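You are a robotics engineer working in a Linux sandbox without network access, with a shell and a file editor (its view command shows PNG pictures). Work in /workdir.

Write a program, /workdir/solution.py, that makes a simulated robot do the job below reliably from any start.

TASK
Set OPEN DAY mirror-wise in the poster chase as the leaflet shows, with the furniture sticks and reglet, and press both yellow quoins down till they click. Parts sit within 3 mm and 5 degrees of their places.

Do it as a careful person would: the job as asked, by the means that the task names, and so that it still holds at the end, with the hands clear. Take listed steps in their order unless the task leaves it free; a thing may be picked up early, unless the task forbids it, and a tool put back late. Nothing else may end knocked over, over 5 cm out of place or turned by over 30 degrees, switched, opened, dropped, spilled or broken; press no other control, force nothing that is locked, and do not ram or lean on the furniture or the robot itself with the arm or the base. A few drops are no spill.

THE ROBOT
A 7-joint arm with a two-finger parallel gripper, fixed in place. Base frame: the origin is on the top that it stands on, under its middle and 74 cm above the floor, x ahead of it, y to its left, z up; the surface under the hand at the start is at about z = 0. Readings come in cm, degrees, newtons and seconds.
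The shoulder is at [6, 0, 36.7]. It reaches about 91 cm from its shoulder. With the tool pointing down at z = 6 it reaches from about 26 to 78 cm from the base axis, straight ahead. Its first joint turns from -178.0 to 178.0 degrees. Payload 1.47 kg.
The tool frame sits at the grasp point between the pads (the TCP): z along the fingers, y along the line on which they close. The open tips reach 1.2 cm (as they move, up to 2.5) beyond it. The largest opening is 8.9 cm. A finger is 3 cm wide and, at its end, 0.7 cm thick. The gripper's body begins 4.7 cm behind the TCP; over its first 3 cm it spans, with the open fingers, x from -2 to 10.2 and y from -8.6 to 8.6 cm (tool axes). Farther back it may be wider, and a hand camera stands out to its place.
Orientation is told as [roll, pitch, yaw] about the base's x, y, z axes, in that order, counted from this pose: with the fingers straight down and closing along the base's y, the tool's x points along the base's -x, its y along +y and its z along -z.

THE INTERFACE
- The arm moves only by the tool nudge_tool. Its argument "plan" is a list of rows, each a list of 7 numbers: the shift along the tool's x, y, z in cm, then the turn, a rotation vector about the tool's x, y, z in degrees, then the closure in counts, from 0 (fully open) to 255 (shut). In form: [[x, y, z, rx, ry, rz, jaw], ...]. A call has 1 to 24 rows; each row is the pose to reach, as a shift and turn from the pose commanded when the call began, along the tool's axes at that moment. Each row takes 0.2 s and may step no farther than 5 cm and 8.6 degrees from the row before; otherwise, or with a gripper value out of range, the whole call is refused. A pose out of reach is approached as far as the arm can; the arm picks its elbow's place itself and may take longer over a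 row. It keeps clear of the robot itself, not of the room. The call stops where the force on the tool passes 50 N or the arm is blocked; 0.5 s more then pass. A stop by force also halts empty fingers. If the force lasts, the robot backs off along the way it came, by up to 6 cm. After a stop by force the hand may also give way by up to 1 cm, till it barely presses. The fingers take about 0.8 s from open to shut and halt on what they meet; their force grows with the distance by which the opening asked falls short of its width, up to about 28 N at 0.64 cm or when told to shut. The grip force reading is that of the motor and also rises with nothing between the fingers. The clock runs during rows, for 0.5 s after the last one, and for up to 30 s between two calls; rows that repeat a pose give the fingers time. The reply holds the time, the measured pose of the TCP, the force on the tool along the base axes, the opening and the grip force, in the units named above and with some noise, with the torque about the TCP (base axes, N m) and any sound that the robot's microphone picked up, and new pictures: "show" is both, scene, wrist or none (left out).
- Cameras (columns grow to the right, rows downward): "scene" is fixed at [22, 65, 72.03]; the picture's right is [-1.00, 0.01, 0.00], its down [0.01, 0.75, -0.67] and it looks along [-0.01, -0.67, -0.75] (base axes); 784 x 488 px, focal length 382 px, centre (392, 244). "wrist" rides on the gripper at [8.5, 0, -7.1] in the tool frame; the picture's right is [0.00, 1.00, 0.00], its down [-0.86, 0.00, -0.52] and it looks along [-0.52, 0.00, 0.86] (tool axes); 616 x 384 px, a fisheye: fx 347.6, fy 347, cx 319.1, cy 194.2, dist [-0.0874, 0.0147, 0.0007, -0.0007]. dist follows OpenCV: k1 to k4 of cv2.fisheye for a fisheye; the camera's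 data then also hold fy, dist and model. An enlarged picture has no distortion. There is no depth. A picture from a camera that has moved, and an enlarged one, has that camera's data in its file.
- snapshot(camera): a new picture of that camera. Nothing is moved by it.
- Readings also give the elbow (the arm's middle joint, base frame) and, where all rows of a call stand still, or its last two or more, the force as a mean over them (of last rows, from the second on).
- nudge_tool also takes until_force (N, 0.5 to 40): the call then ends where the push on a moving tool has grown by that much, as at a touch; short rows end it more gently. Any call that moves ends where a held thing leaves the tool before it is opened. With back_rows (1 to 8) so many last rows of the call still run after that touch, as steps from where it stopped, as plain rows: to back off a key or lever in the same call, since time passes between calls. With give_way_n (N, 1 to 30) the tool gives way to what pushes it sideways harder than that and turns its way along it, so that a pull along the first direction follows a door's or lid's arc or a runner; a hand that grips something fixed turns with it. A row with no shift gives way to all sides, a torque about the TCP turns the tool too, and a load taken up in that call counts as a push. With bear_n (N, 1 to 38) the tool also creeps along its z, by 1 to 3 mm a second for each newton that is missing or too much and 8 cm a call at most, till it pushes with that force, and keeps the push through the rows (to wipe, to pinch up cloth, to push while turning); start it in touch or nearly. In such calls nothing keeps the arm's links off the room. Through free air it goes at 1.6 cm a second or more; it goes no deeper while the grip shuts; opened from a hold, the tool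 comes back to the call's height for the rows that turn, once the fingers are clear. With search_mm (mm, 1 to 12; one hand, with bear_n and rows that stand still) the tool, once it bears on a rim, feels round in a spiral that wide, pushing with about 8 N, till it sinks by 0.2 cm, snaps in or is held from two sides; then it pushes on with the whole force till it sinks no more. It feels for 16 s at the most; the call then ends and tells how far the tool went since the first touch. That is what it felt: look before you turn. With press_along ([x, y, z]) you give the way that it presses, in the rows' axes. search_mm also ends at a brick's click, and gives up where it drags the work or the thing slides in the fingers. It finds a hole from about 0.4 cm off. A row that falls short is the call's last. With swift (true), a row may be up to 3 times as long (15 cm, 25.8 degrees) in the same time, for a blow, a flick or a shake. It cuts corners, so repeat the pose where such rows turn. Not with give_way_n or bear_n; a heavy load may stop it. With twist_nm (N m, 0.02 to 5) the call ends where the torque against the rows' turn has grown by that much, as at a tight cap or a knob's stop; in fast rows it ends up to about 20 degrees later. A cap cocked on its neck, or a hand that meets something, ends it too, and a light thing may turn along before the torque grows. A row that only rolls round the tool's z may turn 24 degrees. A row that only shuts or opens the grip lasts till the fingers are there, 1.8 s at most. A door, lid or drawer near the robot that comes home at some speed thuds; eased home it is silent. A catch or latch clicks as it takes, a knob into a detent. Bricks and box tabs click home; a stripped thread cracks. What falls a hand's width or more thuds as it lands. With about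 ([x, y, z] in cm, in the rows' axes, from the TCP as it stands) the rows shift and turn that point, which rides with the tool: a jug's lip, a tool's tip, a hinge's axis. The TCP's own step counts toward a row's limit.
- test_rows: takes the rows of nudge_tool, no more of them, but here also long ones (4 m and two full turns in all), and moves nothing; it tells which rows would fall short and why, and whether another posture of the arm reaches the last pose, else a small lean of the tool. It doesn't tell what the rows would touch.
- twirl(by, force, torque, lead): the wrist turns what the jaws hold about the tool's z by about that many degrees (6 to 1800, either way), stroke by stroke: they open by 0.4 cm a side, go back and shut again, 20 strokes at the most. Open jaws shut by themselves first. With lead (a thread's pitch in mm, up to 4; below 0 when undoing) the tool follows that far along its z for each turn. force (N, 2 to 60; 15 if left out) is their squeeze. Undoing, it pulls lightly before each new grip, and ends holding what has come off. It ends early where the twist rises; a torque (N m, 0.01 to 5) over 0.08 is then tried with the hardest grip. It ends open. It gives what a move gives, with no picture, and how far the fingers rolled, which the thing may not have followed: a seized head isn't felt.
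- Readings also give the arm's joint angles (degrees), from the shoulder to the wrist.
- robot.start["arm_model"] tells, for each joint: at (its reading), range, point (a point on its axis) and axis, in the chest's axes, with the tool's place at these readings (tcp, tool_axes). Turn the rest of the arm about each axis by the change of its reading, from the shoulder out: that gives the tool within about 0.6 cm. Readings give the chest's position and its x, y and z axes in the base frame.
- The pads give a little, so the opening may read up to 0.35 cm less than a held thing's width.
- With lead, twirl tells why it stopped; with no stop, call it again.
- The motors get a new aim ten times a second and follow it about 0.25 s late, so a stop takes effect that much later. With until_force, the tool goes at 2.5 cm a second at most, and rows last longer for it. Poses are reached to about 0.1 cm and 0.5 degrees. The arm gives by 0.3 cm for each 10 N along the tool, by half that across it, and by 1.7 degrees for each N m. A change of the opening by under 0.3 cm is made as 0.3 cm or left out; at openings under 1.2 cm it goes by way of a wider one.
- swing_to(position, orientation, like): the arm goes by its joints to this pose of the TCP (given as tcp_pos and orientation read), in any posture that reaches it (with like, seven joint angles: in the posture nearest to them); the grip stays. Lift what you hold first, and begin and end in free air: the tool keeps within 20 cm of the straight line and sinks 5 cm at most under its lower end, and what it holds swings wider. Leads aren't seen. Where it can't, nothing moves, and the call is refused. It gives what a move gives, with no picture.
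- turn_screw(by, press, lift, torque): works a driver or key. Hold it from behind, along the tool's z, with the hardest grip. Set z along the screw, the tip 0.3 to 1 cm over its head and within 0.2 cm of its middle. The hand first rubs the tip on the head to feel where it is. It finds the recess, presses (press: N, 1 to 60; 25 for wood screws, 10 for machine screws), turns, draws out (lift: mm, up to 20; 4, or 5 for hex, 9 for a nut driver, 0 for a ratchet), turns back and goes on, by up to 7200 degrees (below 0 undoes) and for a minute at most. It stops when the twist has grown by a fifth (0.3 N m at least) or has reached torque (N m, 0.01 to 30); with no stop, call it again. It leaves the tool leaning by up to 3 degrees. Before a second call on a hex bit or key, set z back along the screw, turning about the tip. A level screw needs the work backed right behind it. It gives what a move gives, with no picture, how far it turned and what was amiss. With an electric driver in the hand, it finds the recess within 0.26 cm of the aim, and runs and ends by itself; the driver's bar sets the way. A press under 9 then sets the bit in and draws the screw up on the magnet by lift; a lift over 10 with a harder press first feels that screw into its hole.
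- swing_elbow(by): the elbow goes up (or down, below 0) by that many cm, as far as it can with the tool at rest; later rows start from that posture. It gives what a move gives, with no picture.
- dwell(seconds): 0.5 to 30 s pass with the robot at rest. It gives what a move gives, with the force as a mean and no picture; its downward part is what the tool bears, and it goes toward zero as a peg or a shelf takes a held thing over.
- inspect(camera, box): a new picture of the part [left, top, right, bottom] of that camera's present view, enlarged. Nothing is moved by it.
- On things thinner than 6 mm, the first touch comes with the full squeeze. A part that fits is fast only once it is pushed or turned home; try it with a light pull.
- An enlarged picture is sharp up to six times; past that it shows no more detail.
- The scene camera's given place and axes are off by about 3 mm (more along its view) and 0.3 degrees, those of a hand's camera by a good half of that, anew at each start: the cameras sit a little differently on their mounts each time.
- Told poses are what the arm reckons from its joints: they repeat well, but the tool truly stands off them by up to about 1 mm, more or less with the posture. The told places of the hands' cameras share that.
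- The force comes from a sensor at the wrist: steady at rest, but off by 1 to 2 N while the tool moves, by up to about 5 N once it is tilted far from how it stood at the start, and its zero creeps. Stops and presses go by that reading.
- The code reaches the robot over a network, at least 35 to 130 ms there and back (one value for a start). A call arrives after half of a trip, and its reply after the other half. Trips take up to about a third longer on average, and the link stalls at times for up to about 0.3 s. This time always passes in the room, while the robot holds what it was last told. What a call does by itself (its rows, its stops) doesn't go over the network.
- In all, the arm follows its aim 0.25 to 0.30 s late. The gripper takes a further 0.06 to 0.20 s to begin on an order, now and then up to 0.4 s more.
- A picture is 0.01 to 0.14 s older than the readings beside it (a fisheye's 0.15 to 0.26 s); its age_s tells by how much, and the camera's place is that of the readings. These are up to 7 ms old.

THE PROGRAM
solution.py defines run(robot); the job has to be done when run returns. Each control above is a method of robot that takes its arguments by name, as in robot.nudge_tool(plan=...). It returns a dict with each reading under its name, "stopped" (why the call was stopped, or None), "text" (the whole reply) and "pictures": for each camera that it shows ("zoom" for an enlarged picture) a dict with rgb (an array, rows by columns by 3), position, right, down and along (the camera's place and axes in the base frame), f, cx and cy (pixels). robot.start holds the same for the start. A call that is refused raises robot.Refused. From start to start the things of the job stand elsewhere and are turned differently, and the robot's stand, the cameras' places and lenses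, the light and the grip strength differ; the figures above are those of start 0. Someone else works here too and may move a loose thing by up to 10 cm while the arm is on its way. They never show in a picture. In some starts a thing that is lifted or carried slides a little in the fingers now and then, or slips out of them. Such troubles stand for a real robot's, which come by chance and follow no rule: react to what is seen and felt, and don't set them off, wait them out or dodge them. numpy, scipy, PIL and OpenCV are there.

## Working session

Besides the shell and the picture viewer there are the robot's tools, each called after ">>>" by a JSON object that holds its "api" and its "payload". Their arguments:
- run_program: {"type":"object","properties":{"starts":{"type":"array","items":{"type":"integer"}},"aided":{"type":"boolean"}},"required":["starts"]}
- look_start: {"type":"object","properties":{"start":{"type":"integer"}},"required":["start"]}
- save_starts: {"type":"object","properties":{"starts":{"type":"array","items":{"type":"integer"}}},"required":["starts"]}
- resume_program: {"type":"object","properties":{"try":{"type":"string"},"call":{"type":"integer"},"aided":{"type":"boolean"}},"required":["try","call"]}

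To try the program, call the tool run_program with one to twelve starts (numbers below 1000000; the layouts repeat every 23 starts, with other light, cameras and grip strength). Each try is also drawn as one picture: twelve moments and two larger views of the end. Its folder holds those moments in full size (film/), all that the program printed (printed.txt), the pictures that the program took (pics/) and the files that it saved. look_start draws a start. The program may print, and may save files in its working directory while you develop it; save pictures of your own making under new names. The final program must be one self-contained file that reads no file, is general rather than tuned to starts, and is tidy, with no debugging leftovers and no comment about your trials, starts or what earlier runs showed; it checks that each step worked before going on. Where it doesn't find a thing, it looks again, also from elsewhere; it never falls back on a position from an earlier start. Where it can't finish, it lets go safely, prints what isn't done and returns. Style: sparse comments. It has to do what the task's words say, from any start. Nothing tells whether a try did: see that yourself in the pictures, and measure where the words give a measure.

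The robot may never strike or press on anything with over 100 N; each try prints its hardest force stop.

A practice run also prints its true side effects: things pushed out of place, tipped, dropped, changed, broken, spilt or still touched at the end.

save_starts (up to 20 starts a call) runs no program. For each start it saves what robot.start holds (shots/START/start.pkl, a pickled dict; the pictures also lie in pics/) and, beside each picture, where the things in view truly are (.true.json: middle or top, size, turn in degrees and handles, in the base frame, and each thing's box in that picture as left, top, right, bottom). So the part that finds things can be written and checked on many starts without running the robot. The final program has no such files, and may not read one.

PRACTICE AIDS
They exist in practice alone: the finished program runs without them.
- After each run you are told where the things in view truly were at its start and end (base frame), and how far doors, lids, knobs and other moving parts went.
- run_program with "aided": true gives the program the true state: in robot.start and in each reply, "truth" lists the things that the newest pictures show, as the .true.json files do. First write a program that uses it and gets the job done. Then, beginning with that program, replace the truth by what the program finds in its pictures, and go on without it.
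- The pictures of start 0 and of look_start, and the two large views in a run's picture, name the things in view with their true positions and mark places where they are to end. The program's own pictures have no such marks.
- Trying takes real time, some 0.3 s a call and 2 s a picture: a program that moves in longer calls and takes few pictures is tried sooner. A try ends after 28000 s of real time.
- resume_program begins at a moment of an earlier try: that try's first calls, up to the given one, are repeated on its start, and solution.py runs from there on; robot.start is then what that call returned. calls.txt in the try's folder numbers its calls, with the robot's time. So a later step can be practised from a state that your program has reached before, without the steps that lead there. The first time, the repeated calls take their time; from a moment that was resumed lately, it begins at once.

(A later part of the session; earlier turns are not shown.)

View /workdir/runs/002_start1/pics/000_scene.png

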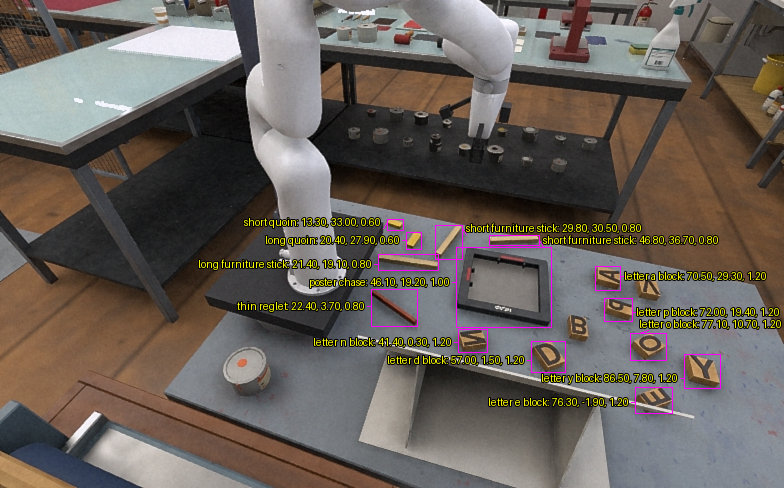

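View /workdir/runs/002_start1/pics/000_wrist.png

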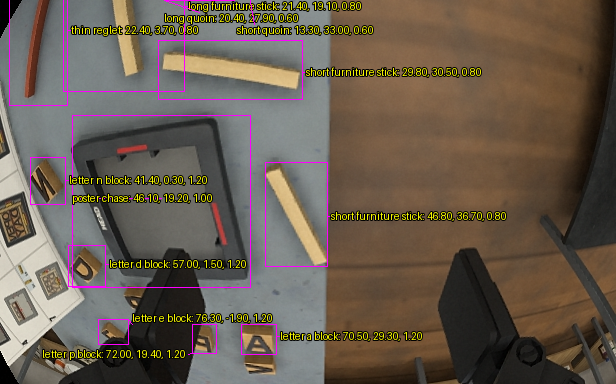

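```bash
cd /workdir; cat > ov.py <<'E'
import json,pickle,glob,os,numpy as np
for s in range(23):
    if not os.path.exists(f'shots/{s}/start.pkl'): continue
    st=pickle.load(open(f'shots/{s}/start.pkl','rb'))
    th={}
    for c in('scene','wrist'):
        for t in json.load(open(f'shots/{s}/pics/000_{c}.true.json'))['things']:
            th[(t['name'],tuple(t['centre']))]=t
    p=st['pictures']['scene']
    print('==',s,st['tcp_pos'],st['orientation'],st['joint angles'],'cam',p['position'],p['along'],p['f'],st['chest position'])
    for k in sorted(th):
        t=th[k];print('   %-22s'%t['name'],t['centre'],'r=%.0f'%np.hypot(*t['centre'][:2]),t['size'],t['yaw'],t['tilt'],{a:b for a,b in t.items() if a not in('name','centre','size','yaw','tilt','box','foot_top_z')} or '')
E
python3 ov.py
```

```text
== 0 [46.16, 3.01, 26.97] [0.2, 0.0, -0.1] [83.6, -33.3, -72.8, 134.1, -36.2, 62.2, -147.3] cam [22.   65.   72.03] [-0.0075 -0.6663 -0.7457] 382.5 [0.01, -0.0, 36.7]
   leaflet                [50.0, -15.3, 13.3] r=52 [42.0, 19.3, 26.5] -174.0 0 
   letter a block         [68.0, 26.9, 1.2] r=73 [4.7, 5.1, 2.3] 171.0 0 
   letter b block         [63.0, 10.9, 1.2] r=64 [3.4, 5.1, 2.3] -176.0 0 
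   letter d block         [62.8, 19.4, 1.2] r=66 [4.2, 5.1, 2.3] 62.0 0 
   letter e block         [81.2, 3.4, 1.2] r=81 [2.9, 5.1, 2.3] 87.0 0 
   letter n block         [48.3, 34.2, 1.2] r=59 [3.6, 5.1, 2.3] -28.0 0 
   letter o block         [82.3, 18.5, 1.2] r=84 [3.7, 5.1, 2.3] -35.0 0 
   letter p block         [71.9, 3.2, 1.2] r=72 [3.2, 5.1, 2.3] -64.0 0 
   letter y block         [73.8, 11.0, 1.2] r=75 [4.5, 5.1, 2.3] 88.0 0 
   long furniture stick   [34.7, 1.2, 0.8] r=35 [15.6, 1.6, 1.6] 17.0 0 
   long quoin             [26.2, 33.8, 0.6] r=43 [5.8, 1.3, 2.1] -10.0 90 
   poster chase           [47.1, 19.1, 1.0] r=51 [20.9, 20.1, 2.0] 178.0 0 
   short furniture stick  [23.8, 28.4, 0.8] r=37 [13.5, 1.6, 1.6] -7.0 0 
   short furniture stick  [24.2, 20.2, 0.8] r=32 [13.5, 1.6, 1.6] 174.0 0 
   short quoin            [9.1, 22.8, 0.6] r=25 [1.3, 4.2, 2.1] 172.0 90 
   thin reglet            [20.4, 9.3, 0.8] r=22 [13.5, 0.8, 1.6] -170.0 0 
== 1 [33.16, 39.01, 25.26] [0.0, 0.0, -0.1] [49.7, 6.2, 5.6, 122.5, -0.8, 51.4, -124.2] cam [ 40.   -50.    72.08] [-0.2351  0.7018 -0.6724] 386.2 [0.03, 0.0, 36.71]
   letter a block         [70.5, 29.3, 1.2] r=76 [4.7, 5.1, 2.3] 87.0 0 
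   letter d block         [57.0, 1.5, 1.2] r=57 [4.2, 5.1, 2.3] -143.0 0 
   letter e block         [76.3, -1.9, 1.2] r=76 [2.9, 5.1, 2.3] -54.0 0 
   letter n block         [41.4, 0.3, 1.2] r=41 [3.6, 5.1, 2.3] 118.0 0 
   letter o block         [77.1, 10.7, 1.2] r=78 [3.7, 5.1, 2.3] 133.0 0 
   letter p block         [72.0, 19.4, 1.2] r=75 [3.2, 5.1, 2.3] 83.0 0 
   letter y block         [86.5, 7.8, 1.2] r=87 [4.5, 5.1, 2.3] -1.0 0 
   long furniture stick   [21.4, 19.1, 0.8] r=29 [15.6, 1.6, 1.6] -173.0 0 
   long quoin             [20.4, 27.9, 0.6] r=35 [5.8, 1.3, 2.1] -98.0 90 
   poster chase           [46.1, 19.2, 1.0] r=50 [20.9, 20.1, 2.0] -176.0 0 
   short furniture stick  [29.8, 30.5, 0.8] r=43 [13.5, 1.6, 1.6] -103.0 0 
   short furniture stick  [46.8, 36.7, 0.8] r=59 [13.5, 1.6, 1.6] 22.0 0 
   short quoin            [13.3, 33.0, 0.6] r=36 [1.3, 4.2, 2.1] 82.0 90 
   thin reglet            [22.4, 3.7, 0.8] r=23 [13.5, 0.8, 1.6] 157.0 0 
== 2 [44.79, -11.71, 31.65] [0.0, 0.0, 0.1] [-105.2, -53.2, 69.0, 127.0, 48.9, 82.4, 123.5] cam [ 40.   -50.    72.08] [-0.1391  0.3312 -0.9332] 336.6 [0.0, -0.0, 36.71]
   letter a block         [42.8, -56.6, 1.2] r=71 [4.7, 5.1, 2.3] -55.0 0 
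   letter b block         [45.2, -36.8, 1.2] r=58 [3.4, 5.1, 2.3] 139.0 0 
   letter d block         [23.9, -30.0, 1.2] r=38 [4.2, 5.1, 2.3] -56.0 0 
   letter e block         [74.5, -42.3, 1.2] r=86 [2.9, 5.1, 2.3] 54.0 0 
   letter n block         [52.8, -9.5, 1.2] r=54 [3.6, 5.1, 2.3] -3.0 0 
   letter o block         [56.4, -26.2, 1.2] r=62 [3.7, 5.1, 2.3] -19.0 0 
   letter p block         [56.0, -47.8, 1.2] r=74 [3.2, 5.1, 2.3] 62.0 0 
   letter y block         [41.1, -43.6, 1.2] r=60 [4.5, 5.1, 2.3] -21.0 0 
   long furniture stick   [19.0, -11.6, 0.8] r=22 [15.6, 1.6, 1.6] 129.0 0 
   long quoin             [34.0, 6.3, 0.6] r=35 [5.8, 1.3, 2.1] -169.0 90 
   poster chase           [39.4, -19.8, 1.0] r=44 [20.9, 20.1, 2.0] 135.0 0 
   short furniture stick  [20.0, 10.8, 0.8] r=23 [13.5, 1.6, 1.6] -167.0 0 
   short furniture stick  [25.0, -2.1, 0.8] r=25 [13.5, 1.6, 1.6] 22.0 0 
   short quoin            [42.7, -4.1, 0.6] r=43 [1.3, 4.2, 2.1] -146.0 90 
   thin reglet            [11.6, -18.2, 0.8] r=22 [13.5, 0.8, 1.6] 118.0 0 
== 3 [41.48, 11.34, 34.74] [0.0, 0.1, -0.2] [73.8, -30.6, -47.7, 132.0, -23.4, 71.3, -141.5] cam [22.   50.   72.03] [ 0.4537 -0.2542 -0.8541] 331.9 [0.01, 0.0, 36.7]
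   leaflet                [35.3, -24.5, 13.3] r=43 [42.0, 19.3, 26.5] -177.0 0 
   letter a block         [52.4, 24.2, 1.2] r=58 [4.7, 5.1, 2.3] 149.0 0 
   letter b block         [63.0, 0.9, 1.2] r=63 [3.4, 5.1, 2.3] -176.0 0 
   letter d block         [74.2, -8.4, 1.2] r=75 [4.2, 5.1, 2.3] 148.0 0 
   letter e block         [85.6, -11.6, 1.2] r=86 [2.9, 5.1, 2.3] -146.0 0 
   letter n block         [65.4, -9.5, 1.2] r=66 [3.6, 5.1, 2.3] 80.0 0 
   letter o block         [62.5, 9.5, 1.2] r=63 [3.7, 5.1, 2.3] -24.0 0 
   letter p block         [72.0, 22.0, 1.2] r=75 [3.2, 5.1, 2.3] 127.0 0 
   letter y block         [73.5, 9.1, 1.2] r=74 [4.5, 5.1, 2.3] -169.0 0 
   long furniture stick   [20.6, 4.9, 0.8] r=21 [15.6, 1.6, 1.6] -179.0 0 
   long quoin             [12.9, 26.3, 0.6] r=29 [5.8, 1.3, 2.1] 121.0 90 
   poster chase           [46.0, 9.0, 1.0] r=47 [20.9, 20.1, 2.0] 180.0 0 
   short furniture stick  [25.9, -4.2, 0.8] r=26 [13.5, 1.6, 1.6] -55.0 0 
   short furniture stick  [26.8, 17.0, 0.8] r=32 [13.5, 1.6, 1.6] -170.0 0 
   short quoin            [15.7, 17.7, 0.6] r=24 [1.3, 4.2, 2.1] -121.0 90 
   thin reglet            [54.3, -5.7, 0.8] r=55 [13.5, 0.8, 1.6] -11.0 0 
== 4 [44.15, 27.84, 33.93] [0.0, 0.0, 0.0] [30.5, 0.0, 5.6, 114.9, 0.0, 65.0, -143.8] cam [22.   65.   56.04] [ 0.1197 -0.7687 -0.6283] 379.9 [-0.0, 0.01, 36.71]
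   letter a block         [41.0, 30.5, 1.2] r=51 [4.7, 5.1, 2.3] -57.0 0 
   letter b block         [63.0, 5.9, 1.2] r=63 [3.4, 5.1, 2.3] -176.0 0 
   letter d block         [82.8, 4.7, 1.2] r=83 [4.2, 5.1, 2.3] -44.0 0 
   letter e block         [77.2, 13.8, 1.2] r=78 [2.9, 5.1, 2.3] -150.0 0 
   letter n block         [69.2, -4.5, 1.2] r=69 [3.6, 5.1, 2.3] 17.0 0 
   letter o block         [64.1, 23.5, 1.2] r=68 [3.7, 5.1, 2.3] 157.0 0 
   letter p block         [69.3, 13.5, 1.2] r=71 [3.2, 5.1, 2.3] -4.0 0 
   letter y block         [79.6, -11.4, 1.2] r=80 [4.5, 5.1, 2.3] -170.0 0 
   long furniture stick   [21.5, 3.0, 0.8] r=22 [15.6, 1.6, 1.6] -155.0 0 
   long quoin             [6.2, 29.5, 0.6] r=30 [5.8, 1.3, 2.1] 54.0 90 
   poster chase           [45.1, 13.0, 1.0] r=47 [20.9, 20.1, 2.0] 178.0 0 
   short furniture stick  [20.8, 23.6, 0.8] r=31 [13.5, 1.6, 1.6] 150.0 0 
   short furniture stick  [25.9, 12.1, 0.8] r=29 [13.5, 1.6, 1.6] 170.0 0 
   short quoin            [30.9, 27.7, 0.6] r=41 [1.3, 4.2, 2.1] -4.0 90 
   thin reglet            [24.1, -6.3, 0.8] r=25 [13.5, 0.8, 1.6] 179.0 0 
== 5 [51.03, -15.77, 23.91] [0.0, 0.0, 0.0] [-1.1, 8.0, -18.7, 123.1, 3.4, 49.4, 158.2] cam [ 323.6  -117.46  148.77] [-0.7275  0.5472 -0.414 ] 670.4 [-0.02, 0.0, 36.71]
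   letter a block         [32.8, -5.1, 1.2] r=33 [4.7, 5.1, 2.3] 42.0 0 
   letter b block         [32.0, 14.1, 1.2] r=35 [3.4, 5.1, 2.3] 4.0 0 
   letter d block         [20.7, 21.9, 1.2] r=30 [4.2, 5.1, 2.3] 149.0 0 
   letter e block         [60.1, -10.3, 1.2] r=61 [2.9, 5.1, 2.3] -96.0 0 
   letter n block         [67.0, -1.4, 1.2] r=67 [3.6, 5.1, 2.3] -69.0 0 
   letter o block         [36.5, 24.2, 1.2] r=44 [3.7, 5.1, 2.3] 142.0 0 
   letter p block         [24.0, -2.3, 1.2] r=24 [3.2, 5.1, 2.3] -94.0 0 
   letter v block         [15.6, -3.5, 1.2] r=16 [4.0, 5.1, 2.3] 2.0 0 
   letter y block         [44.6, 27.0, 1.2] r=52 [4.5, 5.1, 2.3] 30.0 0 
   long furniture stick   [71.0, 13.0, 0.8] r=72 [15.6, 1.6, 1.6] 12.0 0 
   long quoin             [69.5, -8.2, 0.6] r=70 [5.8, 1.3, 2.1] -148.0 90 
   poster chase           [49.9, 5.5, 1.0] r=50 [20.9, 20.1, 2.0] 0.0 0 
   short furniture stick  [56.1, 21.4, 0.8] r=60 [13.5, 1.6, 1.6] -156.0 0 
   short furniture stick  [83.5, -10.7, 0.8] r=84 [13.5, 1.6, 1.6] 164.0 0 
   short quoin            [83.5, 2.2, 0.6] r=84 [1.3, 4.2, 2.1] -69.0 90 
   thin reglet            [68.9, 24.6, 0.8] r=73 [13.5, 0.8, 1.6] 59.0 0 
== 6 [45.23, 5.02, 34.5] [0.0, -0.1, -0.1] [86.0, -42.3, -63.0, 126.9, -37.7, 78.4, -140.6] cam [22.   65.   72.08] [ 0.0482 -0.781  -0.6227] 349.4 [0.01, 0.0, 36.71]
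   leaflet                [37.1, -21.1, 13.3] r=43 [42.0, 19.3, 26.5] -175.0 0 
   letter a block         [78.7, 5.4, 1.2] r=79 [4.7, 5.1, 2.3] 82.0 0 
   letter b block         [63.0, 5.9, 1.2] r=63 [3.4, 5.1, 2.3] -176.0 0 
   letter d block         [44.7, 30.4, 1.2] r=54 [4.2, 5.1, 2.3] -3.0 0 
   letter e block         [64.7, 14.5, 1.2] r=66 [2.9, 5.1, 2.3] -57.0 0 
   letter n block         [66.0, -12.7, 1.2] r=67 [3.6, 5.1, 2.3] -36.0 0 
   letter o block         [68.1, 27.7, 1.2] r=74 [3.7, 5.1, 2.3] -87.0 0 
   letter p block         [86.9, 13.7, 1.2] r=88 [3.2, 5.1, 2.3] -73.0 0 
   letter y block         [64.1, -4.1, 1.2] r=64 [4.5, 5.1, 2.3] -179.0 0 
   long furniture stick   [12.5, 28.0, 0.8] r=31 [15.6, 1.6, 1.6] -178.0 0 
   long quoin             [45.2, -1.4, 0.6] r=45 [5.8, 1.3, 2.1] 142.0 90 
   poster chase           [46.7, 14.7, 1.0] r=49 [20.9, 20.1, 2.0] -177.0 0 
   short furniture stick  [22.7, 10.5, 0.8] r=25 [13.5, 1.6, 1.6] -125.0 0 
   short furniture stick  [29.0, -6.0, 0.8] r=30 [13.5, 1.6, 1.6] -172.0 0 
   short quoin            [22.0, 21.0, 0.6] r=30 [1.3, 4.2, 2.1] 105.0 90 
   thin reglet            [30.4, 23.3, 0.8] r=38 [13.5, 0.8, 1.6] -87.0 0 
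== 7 [43.83, -14.74, 31.79] [0.0, -0.1, -0.1] [-60.9, -14.6, 37.1, 130.6, 9.9, 61.4, 150.7] cam [40.   65.   72.09] [ 0.0381 -0.7894 -0.6127] 376.3 [-0.0, 0.01, 36.7]
   leaflet                [41.0, -23.4, 13.3] r=47 [42.0, 19.3, 26.5] 180.0 0 
   letter a block         [45.4, 29.4, 1.2] r=54 [4.7, 5.1, 2.3] -99.0 0 
   letter b block         [58.0, 5.9, 1.2] r=58 [3.4, 5.1, 2.3] -176.0 0 
   letter d block         [84.1, 4.9, 1.2] r=84 [4.2, 5.1, 2.3] -141.0 0 
   letter e block         [65.5, 20.5, 1.2] r=69 [2.9, 5.1, 2.3] -28.0 0 
   letter n block         [53.8, -2.0, 1.2] r=54 [3.6, 5.1, 2.3] 80.0 0 
   letter o block         [74.0, 8.2, 1.2] r=74 [3.7, 5.1, 2.3] 143.0 0 
   letter p block         [84.5, 22.7, 1.2] r=87 [3.2, 5.1, 2.3] 172.0 0 
   letter y block         [57.2, 21.6, 1.2] r=61 [4.5, 5.1, 2.3] 170.0 0 
   long furniture stick   [19.4, -0.9, 0.8] r=19 [15.6, 1.6, 1.6] 88.0 0 
   long quoin             [10.7, 25.3, 0.6] r=27 [5.8, 1.3, 2.1] -74.0 90 
   poster chase           [40.5, 14.5, 1.0] r=43 [20.9, 20.1, 2.0] 179.0 0 
   short furniture stick  [19.9, 16.0, 0.8] r=26 [13.5, 1.6, 1.6] -127.0 0 
   short furniture stick  [25.8, -5.1, 0.8] r=26 [13.5, 1.6, 1.6] -65.0 0 
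   short quoin            [26.5, 30.9, 0.6] r=41 [1.3, 4.2, 2.1] -42.0 90 
   thin reglet            [42.1, -3.2, 0.8] r=42 [13.5, 0.8, 1.6] -149.0 0 
== 8 [49.19, -20.81, 25.52] [0.0, -0.1, -0.1] [-18.3, 6.6, -7.7, 121.5, 1.1, 51.9, 153.5] cam [ 40.   -50.    72.04] [-0.019   0.3181 -0.9479] 359.5 [-0.01, 0.01, 36.71]
   leaflet                [67.7, -7.8, 13.3] r=68 [42.0, 19.3, 26.5] -45.0 0 
   letter a block         [21.6, -20.8, 1.2] r=30 [4.7, 5.1, 2.3] 0.0 0 
   letter b block         [32.6, -12.7, 1.2] r=35 [3.4, 5.1, 2.3] -41.0 0 
   letter d block         [51.4, -18.4, 1.2] r=55 [4.2, 5.1, 2.3] 135.0 0 
   letter e block         [32.1, 2.8, 1.2] r=32 [2.9, 5.1, 2.3] 96.0 0 
   letter n block         [17.4, -30.4, 1.2] r=35 [3.6, 5.1, 2.3] 42.0 0 
   letter o block         [26.6, -7.2, 1.2] r=28 [3.7, 5.1, 2.3] -137.0 0 
   letter p block         [19.4, 2.1, 1.2] r=20 [3.2, 5.1, 2.3] -161.0 0 
   letter y block         [43.0, -4.4, 1.2] r=43 [4.5, 5.1, 2.3] 129.0 0 
   long furniture stick   [64.1, -39.3, 0.8] r=75 [15.6, 1.6, 1.6] 69.0 0 
   long quoin             [58.5, -61.1, 0.6] r=85 [5.8, 1.3, 2.1] 161.0 90 
   poster chase           [36.3, -36.2, 1.0] r=51 [20.9, 20.1, 2.0] 48.0 0 
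   short furniture stick  [51.4, -49.1, 0.8] r=71 [13.5, 1.6, 1.6] 143.0 0 
   short furniture stick  [56.0, -46.2, 0.8] r=73 [13.5, 1.6, 1.6] -45.0 0 
   short quoin            [46.8, -55.3, 0.6] r=72 [1.3, 4.2, 2.1] -109.0 90 
   thin reglet            [61.5, -28.5, 0.8] r=68 [13.5, 0.8, 1.6] 16.0 0 
== 9 [45.56, -0.94, 33.39] [0.0, 0.1, -0.1] [75.6, -39.3, -63.5, 128.3, -35.9, 75.1, -151.0] cam [-171.64  135.2    79.7 ] [ 0.7328 -0.627  -0.2643] 670.4 [-0.0, -0.02, 36.69]
   leaflet                [46.7, -18.2, 13.3] r=50 [42.0, 19.3, 26.5] 179.0 0 
   letter a block         [68.9, 32.3, 1.2] r=76 [4.7, 5.1, 2.3] 92.0 0 
   letter b block         [63.0, 10.9, 1.2] r=64 [3.4, 5.1, 2.3] -176.0 0 
   letter d block         [85.5, 12.3, 1.2] r=86 [4.2, 5.1, 2.3] 140.0 0 
   letter e block         [72.7, 13.8, 1.2] r=74 [2.9, 5.1, 2.3] 109.0 0 
   letter n block         [74.9, 4.6, 1.2] r=75 [3.6, 5.1, 2.3] 75.0 0 
   letter o block         [42.4, 22.2, 1.2] r=48 [3.7, 5.1, 2.3] 95.0 0 
   letter p block         [65.1, -2.9, 1.2] r=65 [3.2, 5.1, 2.3] -147.0 0 
   letter y block         [49.2, 34.3, 1.2] r=60 [4.5, 5.1, 2.3] 158.0 0 
   long furniture stick   [29.0, 2.9, 0.8] r=29 [15.6, 1.6, 1.6] -101.0 0 
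   long quoin             [57.7, 21.1, 0.6] r=61 [5.8, 1.3, 2.1] -86.0 90 
   poster chase           [49.0, 4.9, 1.0] r=49 [20.9, 20.1, 2.0] 89.0 0 
   short furniture stick  [26.5, 24.7, 0.8] r=36 [13.5, 1.6, 1.6] 110.0 0 
   short furniture stick  [34.2, 20.8, 0.8] r=40 [13.5, 1.6, 1.6] -76.0 0 
   short quoin            [13.8, 29.0, 0.6] r=32 [1.3, 4.2, 2.1] -61.0 90 
   thin reglet            [21.5, 13.6, 0.8] r=25 [13.5, 0.8, 1.6] -174.0 0 
== 10 [44.96, -10.86, 32.83] [-0.1, 0.2, 0.0] [-104.1, -53.4, 67.6, 125.7, 48.1, 84.4, 124.9] cam [22.   50.   56.08] [ 0.3839 -0.5597 -0.7344] 294.5 [-0.01, 0.02, 36.71]
   leaflet                [52.1, -18.2, 13.3] r=55 [42.0, 19.3, 26.5] -179.0 0 
   letter a block         [40.5, 34.5, 1.2] r=53 [4.7, 5.1, 2.3] 85.0 0 
   letter b block         [63.0, 10.9, 1.2] r=64 [3.4, 5.1, 2.3] -176.0 0 
   letter d block         [61.8, 27.6, 1.2] r=68 [4.2, 5.1, 2.3] 27.0 0 
   letter e block         [75.1, 14.8, 1.2] r=77 [2.9, 5.1, 2.3] 66.0 0 
   letter n block         [72.9, 3.7, 1.2] r=73 [3.6, 5.1, 2.3] -163.0 0 
   letter o block         [54.9, 35.1, 1.2] r=65 [3.7, 5.1, 2.3] -64.0 0 
   letter p block         [85.8, 13.4, 1.2] r=87 [3.2, 5.1, 2.3] -19.0 0 
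   letter y block         [66.2, 20.5, 1.2] r=69 [4.5, 5.1, 2.3] 87.0 0 
   long furniture stick   [19.0, 7.7, 0.8] r=21 [15.6, 1.6, 1.6] -92.0 0 
   long quoin             [9.9, 29.4, 0.6] r=31 [5.8, 1.3, 2.1] 136.0 90 
   poster chase           [46.0, 19.0, 1.0] r=50 [20.9, 20.1, 2.0] 180.0 0 
   short furniture stick  [24.5, 35.2, 0.8] r=43 [13.5, 1.6, 1.6] 175.0 0 
   short furniture stick  [41.2, -1.2, 0.8] r=41 [13.5, 1.6, 1.6] 136.0 0 
   short quoin            [22.2, 20.2, 0.6] r=30 [1.3, 4.2, 2.1] -30.0 90 
   thin reglet            [27.2, 6.2, 0.8] r=28 [13.5, 0.8, 1.6] -47.0 0 
== 11 [40.87, 33.9, 29.74] [0.0, 0.0, -0.1] [37.4, 4.9, 7.0, 116.2, -0.7, 58.9, -135.2] cam [232.94  85.22  67.11] [-0.8379 -0.4788 -0.2619] 670.4 [0.02, -0.01, 36.68]
   letter a block         [19.2, 30.3, 1.2] r=36 [4.7, 5.1, 2.3] 30.0 0 
   letter b block         [58.0, 15.9, 1.2] r=60 [3.4, 5.1, 2.3] -176.0 0 
   letter d block         [55.1, 39.9, 1.2] r=68 [4.2, 5.1, 2.3] -110.0 0 
   letter e block         [72.1, 3.9, 1.2] r=72 [2.9, 5.1, 2.3] -146.0 0 
   letter n block         [42.6, 3.1, 1.2] r=43 [3.6, 5.1, 2.3] 87.0 0 
   letter o block         [62.6, 29.1, 1.2] r=69 [3.7, 5.1, 2.3] 25.0 0 
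   letter p block         [75.2, 22.0, 1.2] r=78 [3.2, 5.1, 2.3] 46.0 0 
   letter v block         [74.4, 33.5, 1.2] r=82 [4.0, 5.1, 2.3] -178.0 0 
   letter y block         [43.1, 41.7, 1.2] r=60 [4.5, 5.1, 2.3] 157.0 0 
   long furniture stick   [29.3, 6.6, 0.8] r=30 [15.6, 1.6, 1.6] -177.0 0 
   long quoin             [20.1, 39.5, 0.6] r=44 [5.8, 1.3, 2.1] -140.0 90 
   poster chase           [41.0, 24.0, 1.0] r=48 [20.9, 20.1, 2.0] 180.0 0 
   short furniture stick  [21.5, 14.9, 0.8] r=26 [13.5, 1.6, 1.6] 169.0 0 
   short furniture stick  [27.3, 30.2, 0.8] r=41 [13.5, 1.6, 1.6] 90.0 0 
   short quoin            [7.8, 33.8, 0.6] r=35 [1.3, 4.2, 2.1] -130.0 90 
   thin reglet            [13.0, 24.7, 0.8] r=28 [13.5, 0.8, 1.6] 180.0 0 
== 12 [38.06, 16.45, 31.85] [0.0, 0.1, 0.0] [57.6, -23.3, -27.7, 138.7, -11.9, 62.8, -142.7] cam [229.88 107.75  62.44] [-0.8042 -0.5467 -0.2334] 670.4 [0.02, 0.01, 36.69]
   leaflet                [52.1, -17.5, 13.3] r=55 [42.0, 19.3, 26.5] -178.0 0 
   letter a block         [57.1, 2.7, 1.2] r=57 [4.7, 5.1, 2.3] -171.0 0 
   letter b block         [63.0, 10.9, 1.2] r=64 [3.4, 5.1, 2.3] -176.0 0 
   letter d block         [69.3, 23.6, 1.2] r=73 [4.2, 5.1, 2.3] 110.0 0 
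   letter e block         [61.7, 27.9, 1.2] r=68 [2.9, 5.1, 2.3] 98.0 0 
   letter n block         [43.2, 36.2, 1.2] r=56 [3.6, 5.1, 2.3] -154.0 0 
   letter o block         [87.0, 2.4, 1.2] r=87 [3.7, 5.1, 2.3] 127.0 0 
   letter p block         [77.7, 20.0, 1.2] r=80 [3.2, 5.1, 2.3] 55.0 0 
   letter y block         [77.7, -0.8, 1.2] r=78 [4.5, 5.1, 2.3] -163.0 0 
   long furniture stick   [20.4, 11.3, 0.8] r=23 [15.6, 1.6, 1.6] 178.0 0 
   long quoin             [26.3, 23.1, 0.6] r=35 [5.8, 1.3, 2.1] -31.0 90 
   poster chase           [45.1, 20.1, 1.0] r=49 [20.9, 20.1, 2.0] 176.0 0 
   short furniture stick  [21.2, 15.8, 0.8] r=26 [13.5, 1.6, 1.6] -175.0 0 
   short furniture stick  [32.2, 35.2, 0.8] r=48 [13.5, 1.6, 1.6] 172.0 0 
   short quoin            [10.8, 27.9, 0.6] r=30 [1.3, 4.2, 2.1] -27.0 90 
   thin reglet            [41.6, 0.8, 0.8] r=42 [13.5, 0.8, 1.6] 172.0 0 
== 13 [-0.78, -42.74, 31.47] [0.1, 0.0, 0.1] [-102.0, -6.1, 3.0, 125.8, 0.3, 60.4, 80.7] cam [ 184.18 -105.9    52.97] [-0.9386  0.2515 -0.2361] 670.4 [0.01, 0.0, 36.69]
   leaflet                [5.4, -59.8, 13.3] r=60 [42.0, 19.3, 26.5] 134.0 0 
   letter a block         [31.8, -10.6, 1.2] r=34 [4.7, 5.1, 2.3] 146.0 0 
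   letter d block         [54.9, -37.2, 1.2] r=66 [4.2, 5.1, 2.3] 90.0 0 
   letter e block         [36.6, -63.2, 1.2] r=73 [2.9, 5.1, 2.3] 168.0 0 
   letter n block         [44.8, -56.2, 1.2] r=72 [3.6, 5.1, 2.3] 11.0 0 
   letter o block         [55.5, -65.2, 1.2] r=86 [3.7, 5.1, 2.3] 85.0 0 
   letter p block         [49.6, -49.6, 1.2] r=70 [3.2, 5.1, 2.3] -36.0 0 
   letter y block         [27.8, -56.4, 1.2] r=63 [4.5, 5.1, 2.3] 75.0 0 
   long furniture stick   [14.8, -42.6, 0.8] r=45 [15.6, 1.6, 1.6] -46.0 0 
   long quoin             [26.9, -18.8, 0.6] r=33 [5.8, 1.3, 2.1] -134.0 90 
   poster chase           [34.2, -32.2, 1.0] r=47 [20.9, 20.1, 2.0] 137.0 0 
   relief ink tin         [-29.0, -30.4, 2.8] r=42 [7.8, 7.8, 5.5] 120.0 0 
   short furniture stick  [2.4, -24.5, 0.8] r=25 [13.5, 1.6, 1.6] 33.0 0 
   short furniture stick  [19.5, -10.7, 0.8] r=22 [13.5, 1.6, 1.6] 164.0 0 
   short quoin            [16.5, -21.9, 0.6] r=27 [1.3, 4.2, 2.1] -106.0 90 
   thin reglet            [18.0, 2.5, 0.8] r=18 [13.5, 0.8, 1.6] -35.0 0 
== 14 [21.56, 43.4, 28.27] [0.0, 0.0, -0.1] [63.5, 1.2, 6.8, 123.2, -0.2, 55.7, -109.5] cam [196.68  75.56  77.87] [-0.7908 -0.4844 -0.3742] 670.4 [0.01, -0.02, 36.7]
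   letter a block         [70.0, 24.6, 1.2] r=74 [4.7, 5.1, 2.3] 21.0 0 
   letter d block         [73.5, 12.2, 1.2] r=75 [4.2, 5.1, 2.3] -165.0 0 
   letter e block         [40.8, 34.7, 1.2] r=54 [2.9, 5.1, 2.3] -35.0 0 
   letter n block         [68.8, 3.0, 1.2] r=69 [3.6, 5.1, 2.3] -155.0 0 
   letter o block         [84.2, 5.4, 1.2] r=84 [3.7, 5.1, 2.3] -118.0 0 
   letter p block         [77.5, 35.6, 1.2] r=85 [3.2, 5.1, 2.3] -95.0 0 
   letter y block         [70.1, 34.8, 1.2] r=78 [4.5, 5.1, 2.3] -6.0 0 
   long furniture stick   [29.1, 17.2, 0.8] r=34 [15.6, 1.6, 1.6] -110.0 0 
   long quoin             [54.4, 38.8, 0.6] r=67 [5.8, 1.3, 2.1] 4.0 90 
   poster chase           [47.4, 19.5, 1.0] r=51 [20.9, 20.1, 2.0] -176.0 0 
   short furniture stick  [15.9, 27.3, 0.8] r=32 [13.5, 1.6, 1.6] -115.0 0 
   short furniture stick  [51.1, 1.8, 0.8] r=51 [13.5, 1.6, 1.6] 168.0 0 
   short quoin            [20.9, 14.5, 0.6] r=25 [1.3, 4.2, 2.1] -62.0 90 
   thin reglet            [28.3, 32.9, 0.8] r=43 [13.5, 0.8, 1.6] 110.0 0 
== 15 [44.66, -21.22, 31.66] [0.0, 0.0, 0.1] [-34.0, -4.7, 5.1, 124.0, 0.5, 60.7, 150.8] cam [ 160.59 -309.13  103.36] [-0.1631  0.9424 -0.292 ] 670.4 [-0.01, 0.0, 36.71]
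   leaflet                [62.6, -5.4, 13.3] r=63 [42.0, 19.3, 26.5] -45.0 0 
   letter a block         [22.3, -14.8, 1.2] r=27 [4.7, 5.1, 2.3] 78.0 0 
   letter b block         [32.6, -12.6, 1.2] r=35 [3.4, 5.1, 2.3] -41.0 0 
   letter d block         [15.2, -19.2, 1.2] r=24 [4.2, 5.1, 2.3] 15.0 0 
   letter e block         [33.7, 1.2, 1.2] r=34 [2.9, 5.1, 2.3] 169.0 0 
   letter n block         [27.5, 13.4, 1.2] r=31 [3.6, 5.1, 2.3] -89.0 0 
   letter o block         [19.1, -5.5, 1.2] r=20 [3.7, 5.1, 2.3] 89.0 0 
   letter p block         [21.2, -32.3, 1.2] r=39 [3.2, 5.1, 2.3] -84.0 0 
   letter y block         [40.0, -5.0, 1.2] r=40 [4.5, 5.1, 2.3] -101.0 0 
   long furniture stick   [67.5, -44.3, 0.8] r=81 [15.6, 1.6, 1.6] 76.0 0 
   long quoin             [29.8, -43.7, 0.6] r=53 [5.8, 1.3, 2.1] 59.0 90 
   poster chase           [41.1, -34.2, 1.0] r=53 [20.9, 20.1, 2.0] -44.0 0 
   short furniture stick  [51.1, -22.8, 0.8] r=56 [13.5, 1.6, 1.6] 147.0 0 
   short furniture stick  [62.8, -55.8, 0.8] r=84 [13.5, 1.6, 1.6] -60.0 0 
   short quoin            [60.1, -38.1, 0.6] r=71 [1.3, 4.2, 2.1] 51.0 90 
   thin reglet            [37.8, -52.9, 0.8] r=65 [13.5, 0.8, 1.6] -56.0 0 
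== 16 [43.54, 24.68, 34.69] [0.0, -0.1, 0.0] [27.6, -4.6, 5.6, 118.8, 0.4, 65.7, -147.0] cam [-82.22 280.14  86.65] [ 0.415  -0.882  -0.2233] 670.4 [0.02, -0.01, 36.7]
   letter a block         [66.8, -9.7, 1.2] r=68 [4.7, 5.1, 2.3] 141.0 0 
   letter d block         [50.2, -43.8, 1.2] r=67 [4.2, 5.1, 2.3] -82.0 0 
   letter e block         [67.5, -34.6, 1.2] r=76 [2.9, 5.1, 2.3] 75.0 0 
   letter n block         [37.0, -29.2, 1.2] r=47 [3.6, 5.1, 2.3] -121.0 0 
   letter o block         [61.7, -50.8, 1.2] r=80 [3.7, 5.1, 2.3] 73.0 0 
   letter p block         [77.5, -42.3, 1.2] r=88 [3.2, 5.1, 2.3] 107.0 0 
   letter y block         [56.1, -34.5, 1.2] r=66 [4.5, 5.1, 2.3] 125.0 0 
   long furniture stick   [20.4, -11.7, 0.8] r=24 [15.6, 1.6, 1.6] 53.0 0 
   long quoin             [32.6, 14.7, 0.6] r=36 [5.8, 1.3, 2.1] -164.0 90 
   poster chase           [47.9, -12.9, 1.0] r=50 [20.9, 20.1, 2.0] 131.0 0 
   short furniture stick  [23.5, 12.7, 0.8] r=27 [13.5, 1.6, 1.6] 154.0 0 
   short furniture stick  [43.5, 7.8, 0.8] r=44 [13.5, 1.6, 1.6] 44.0 0 
   short quoin            [52.8, 5.3, 0.6] r=53 [1.3, 4.2, 2.1] -97.0 90 
   thin reglet            [26.2, -0.9, 0.8] r=26 [13.5, 0.8, 1.6] 136.0 0 
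== 17 [49.12, 8.9, 33.38] [-0.1, -0.1, 0.2] [98.7, -33.0, -74.4, 120.3, -33.5, 72.7, -142.0] cam [22.   65.   72.08] [ 0.1452 -0.4324 -0.8899] 271.4 [0.0, 0.01, 36.7]
   leaflet                [59.3, 7.6, 13.3] r=60 [42.0, 19.3, 26.5] -138.0 0 
   letter a block         [29.5, 49.4, 1.2] r=58 [4.7, 5.1, 2.3] 59.0 0 
   letter b block         [51.0, 38.1, 1.2] r=64 [3.4, 5.1, 2.3] -131.0 0 
   letter d block         [73.7, 39.3, 1.2] r=84 [4.2, 5.1, 2.3] -173.0 0 
   letter e block         [56.9, 64.7, 1.2] r=86 [2.9, 5.1, 2.3] -60.0 0 
   letter n block         [34.6, 57.1, 1.2] r=67 [3.6, 5.1, 2.3] -60.0 0 
   letter o block         [53.1, 53.1, 1.2] r=75 [3.7, 5.1, 2.3] -108.0 0 
   letter p block         [60.9, 44.3, 1.2] r=75 [3.2, 5.1, 2.3] 156.0 0 
   letter y block         [39.9, 52.2, 1.2] r=66 [4.5, 5.1, 2.3] 144.0 0 
   long furniture stick   [44.3, 19.2, 0.8] r=48 [15.6, 1.6, 1.6] -161.0 0 
   long quoin             [30.0, 15.1, 0.6] r=34 [5.8, 1.3, 2.1] -43.0 90 
   poster chase           [33.2, 31.8, 1.0] r=46 [20.9, 20.1, 2.0] -135.0 0 
   short furniture stick  [15.2, 31.6, 0.8] r=35 [13.5, 1.6, 1.6] 132.0 0 
   short furniture stick  [20.6, 40.2, 0.8] r=45 [13.5, 1.6, 1.6] -140.0 0 
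   short quoin            [7.4, 24.0, 0.6] r=25 [1.3, 4.2, 2.1] -171.0 90 
   thin reglet            [16.8, 8.7, 0.8] r=19 [13.5, 0.8, 1.6] -135.0 0 
== 18 [45.44, -2.06, 30.4] [-0.1, 0.0, -0.1] [-97.9, 51.2, 111.2, 130.5, -47.8, 79.0, -144.0] cam [22.   50.   56.36] [ 0.0994 -0.7294 -0.6769] 362.6 [0.01, -0.02, 36.71]
   leaflet                [41.7, -24.6, 13.3] r=48 [42.0, 19.3, 26.5] -177.0 0 
   letter a block         [63.3, 16.2, 1.2] r=65 [4.7, 5.1, 2.3] -179.0 0 
   letter b block         [63.0, 0.9, 1.2] r=63 [3.4, 5.1, 2.3] -176.0 0 
   letter d block         [72.1, 22.5, 1.2] r=76 [4.2, 5.1, 2.3] -60.0 0 
   letter e block         [88.1, -3.2, 1.2] r=88 [2.9, 5.1, 2.3] 3.0 0 
   letter n block         [47.0, -7.5, 1.2] r=48 [3.6, 5.1, 2.3] -105.0 0 
   letter o block         [64.3, -6.5, 1.2] r=65 [3.7, 5.1, 2.3] 39.0 0 
   letter p block         [69.4, 7.4, 1.2] r=70 [3.2, 5.1, 2.3] 171.0 0 
   letter y block         [75.8, 3.6, 1.2] r=76 [4.5, 5.1, 2.3] 91.0 0 
   long furniture stick   [24.7, -3.3, 0.8] r=25 [15.6, 1.6, 1.6] -170.0 0 
   long quoin             [30.4, 25.4, 0.6] r=40 [5.8, 1.3, 2.1] 150.0 90 
   poster chase           [46.9, 11.2, 1.0] r=48 [20.9, 20.1, 2.0] 9.0 0 
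   short furniture stick  [20.7, 2.1, 0.8] r=21 [13.5, 1.6, 1.6] 173.0 0 
   short furniture stick  [25.3, 14.5, 0.8] r=29 [13.5, 1.6, 1.6] 16.0 0 
   short quoin            [22.0, -9.0, 0.6] r=24 [1.3, 4.2, 2.1] 69.0 90 
   thin reglet            [14.3, 23.3, 0.8] r=27 [13.5, 0.8, 1.6] -4.0 0 
== 19 [47.3, 24.78, 31.6] [0.0, -0.1, 0.0] [15.9, 3.0, 15.4, 115.5, -0.9, 61.6, -148.3] cam [22.   65.   56.08] [ 0.4007 -0.6478 -0.6479] 377.6 [-0.0, 0.0, 36.69]
   letter a block         [81.0, 9.2, 1.2] r=82 [4.7, 5.1, 2.3] 120.0 0 
   letter b block         [58.0, 5.9, 1.2] r=58 [3.4, 5.1, 2.3] -176.0 0 
   letter d block         [56.1, -3.3, 1.2] r=56 [4.2, 5.1, 2.3] 96.0 0 
   letter e block         [42.3, 29.7, 1.2] r=52 [2.9, 5.1, 2.3] 158.0 0 
   letter n block         [67.6, 11.3, 1.2] r=69 [3.6, 5.1, 2.3] -52.0 0 
   letter o block         [67.7, 30.5, 1.2] r=74 [3.7, 5.1, 2.3] 137.0 0 
   letter p block         [64.0, 2.9, 1.2] r=64 [3.2, 5.1, 2.3] 27.0 0 
   letter v block         [74.4, 23.5, 1.2] r=78 [4.0, 5.1, 2.3] -178.0 0 
   letter y block         [58.0, 23.2, 1.2] r=62 [4.5, 5.1, 2.3] -41.0 0 
   long furniture stick   [8.0, 24.2, 0.8] r=25 [15.6, 1.6, 1.6] -179.0 0 
   long quoin             [18.6, 31.0, 0.6] r=36 [5.8, 1.3, 2.1] 7.0 90 
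   poster chase           [42.4, 13.5, 1.0] r=44 [20.9, 20.1, 2.0] 180.0 0 
   short furniture stick  [30.7, 27.9, 0.8] r=41 [13.5, 1.6, 1.6] -171.0 0 
   short furniture stick  [43.4, -5.0, 0.8] r=44 [13.5, 1.6, 1.6] 32.0 0 
   short quoin            [27.3, -1.4, 0.6] r=27 [1.3, 4.2, 2.1] -24.0 90 
   thin reglet            [16.9, 10.3, 0.8] r=20 [13.5, 0.8, 1.6] -122.0 0 
== 20 [36.45, 14.44, 27.86] [0.0, 0.0, -0.1] [61.9, -27.5, -34.6, 147.0, -18.1, 57.5, -139.5] cam [ 22.   -50.    56.09] [ 0.6331  0.5467 -0.5481] 300.8 [-0.0, 0.03, 36.7]
   letter a block         [67.0, 20.3, 1.2] r=70 [4.7, 5.1, 2.3] -44.0 0 
   letter b block         [63.0, 0.9, 1.2] r=63 [3.4, 5.1, 2.3] -176.0 0 
   letter d block         [71.2, -5.5, 1.2] r=71 [4.2, 5.1, 2.3] -32.0 0 
   letter e block         [89.0, 1.3, 1.2] r=89 [2.9, 5.1, 2.3] -141.0 0 
   letter n block         [73.4, 10.4, 1.2] r=74 [3.6, 5.1, 2.3] 47.0 0 
   letter o block         [84.7, -6.3, 1.2] r=85 [3.7, 5.1, 2.3] 117.0 0 
   letter p block         [57.1, -7.9, 1.2] r=58 [3.2, 5.1, 2.3] 130.0 0 
   letter y block         [49.4, -11.5, 1.2] r=51 [4.5, 5.1, 2.3] -88.0 0 
   long furniture stick   [22.9, -5.9, 0.8] r=24 [15.6, 1.6, 1.6] -70.0 0 
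   long quoin             [33.0, -6.5, 0.6] r=34 [5.8, 1.3, 2.1] -146.0 90 
   poster chase           [47.2, 8.5, 1.0] r=48 [20.9, 20.1, 2.0] 175.0 0 
   short furniture stick  [16.6, 13.3, 0.8] r=21 [13.5, 1.6, 1.6] 62.0 0 
   short furniture stick  [27.6, 22.8, 0.8] r=36 [13.5, 1.6, 1.6] -4.0 0 
   short quoin            [52.9, 23.3, 0.6] r=58 [1.3, 4.2, 2.1] 127.0 90 
   thin reglet            [27.9, 12.3, 0.8] r=30 [13.5, 0.8, 1.6] 121.0 0 
== 22 [44.42, 13.0, 33.64] [0.0, 0.0, 0.0] [95.0, -35.0, -64.3, 126.7, -32.7, 73.1, -134.0] cam [22.   65.   56.03] [ 0.191  -0.7554 -0.6269] 384.1 [0.01, -0.01, 36.71]
   leaflet                [57.1, -12.1, 13.3] r=58 [42.0, 19.3, 26.5] 179.0 0 
   letter a block         [70.7, 30.6, 1.2] r=77 [4.7, 5.1, 2.3] -69.0 0 
   letter b block         [63.0, 10.9, 1.2] r=64 [3.4, 5.1, 2.3] -176.0 0 
   letter d block         [62.5, 22.0, 1.2] r=66 [4.2, 5.1, 2.3] 154.0 0 
   letter e block         [73.4, 13.8, 1.2] r=75 [2.9, 5.1, 2.3] -7.0 0 
   letter n block         [52.3, 34.5, 1.2] r=63 [3.6, 5.1, 2.3] -16.0 0 
   letter o block         [87.1, 6.7, 1.2] r=87 [3.7, 5.1, 2.3] 102.0 0 
   letter p block         [79.8, 20.3, 1.2] r=82 [3.2, 5.1, 2.3] 46.0 0 
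   letter y block         [54.1, 3.9, 1.2] r=54 [4.5, 5.1, 2.3] 142.0 0 
   long furniture stick   [23.0, 9.7, 0.8] r=25 [15.6, 1.6, 1.6] 180.0 0 
   long quoin             [22.5, 29.2, 0.6] r=37 [5.8, 1.3, 2.1] 176.0 90 
   poster chase           [44.5, 19.1, 1.0] r=48 [20.9, 20.1, 2.0] 179.0 0 
   short furniture stick  [8.2, 32.7, 0.8] r=34 [13.5, 1.6, 1.6] 152.0 0 
   short furniture stick  [20.1, 24.8, 0.8] r=32 [13.5, 1.6, 1.6] 178.0 0 
   short quoin            [24.6, 18.7, 0.6] r=31 [1.3, 4.2, 2.1] -108.0 90 
   thin reglet            [33.8, 3.6, 0.8] r=34 [13.5, 0.8, 1.6] -26.0 0 
```

```bash
cd /workdir; mkdir -p my; python3 -c "
from PIL import Image
import os
L=[s for s in range(23) if os.path.exists(f'shots/{s}/start.pkl')]
for k in range(0,len(L),6):
    im=Image.new('RGB',(784*2,488*3))
    for i,s in enumerate(L[k:k+6]):
        im.paste(Image.open(f'shots/{s}/pics/000_scene.png'),(784*(i%2),488*(i//2)))
    im.save(f'my/ov{k//6}.png')
"
```

```text
(no output)
```

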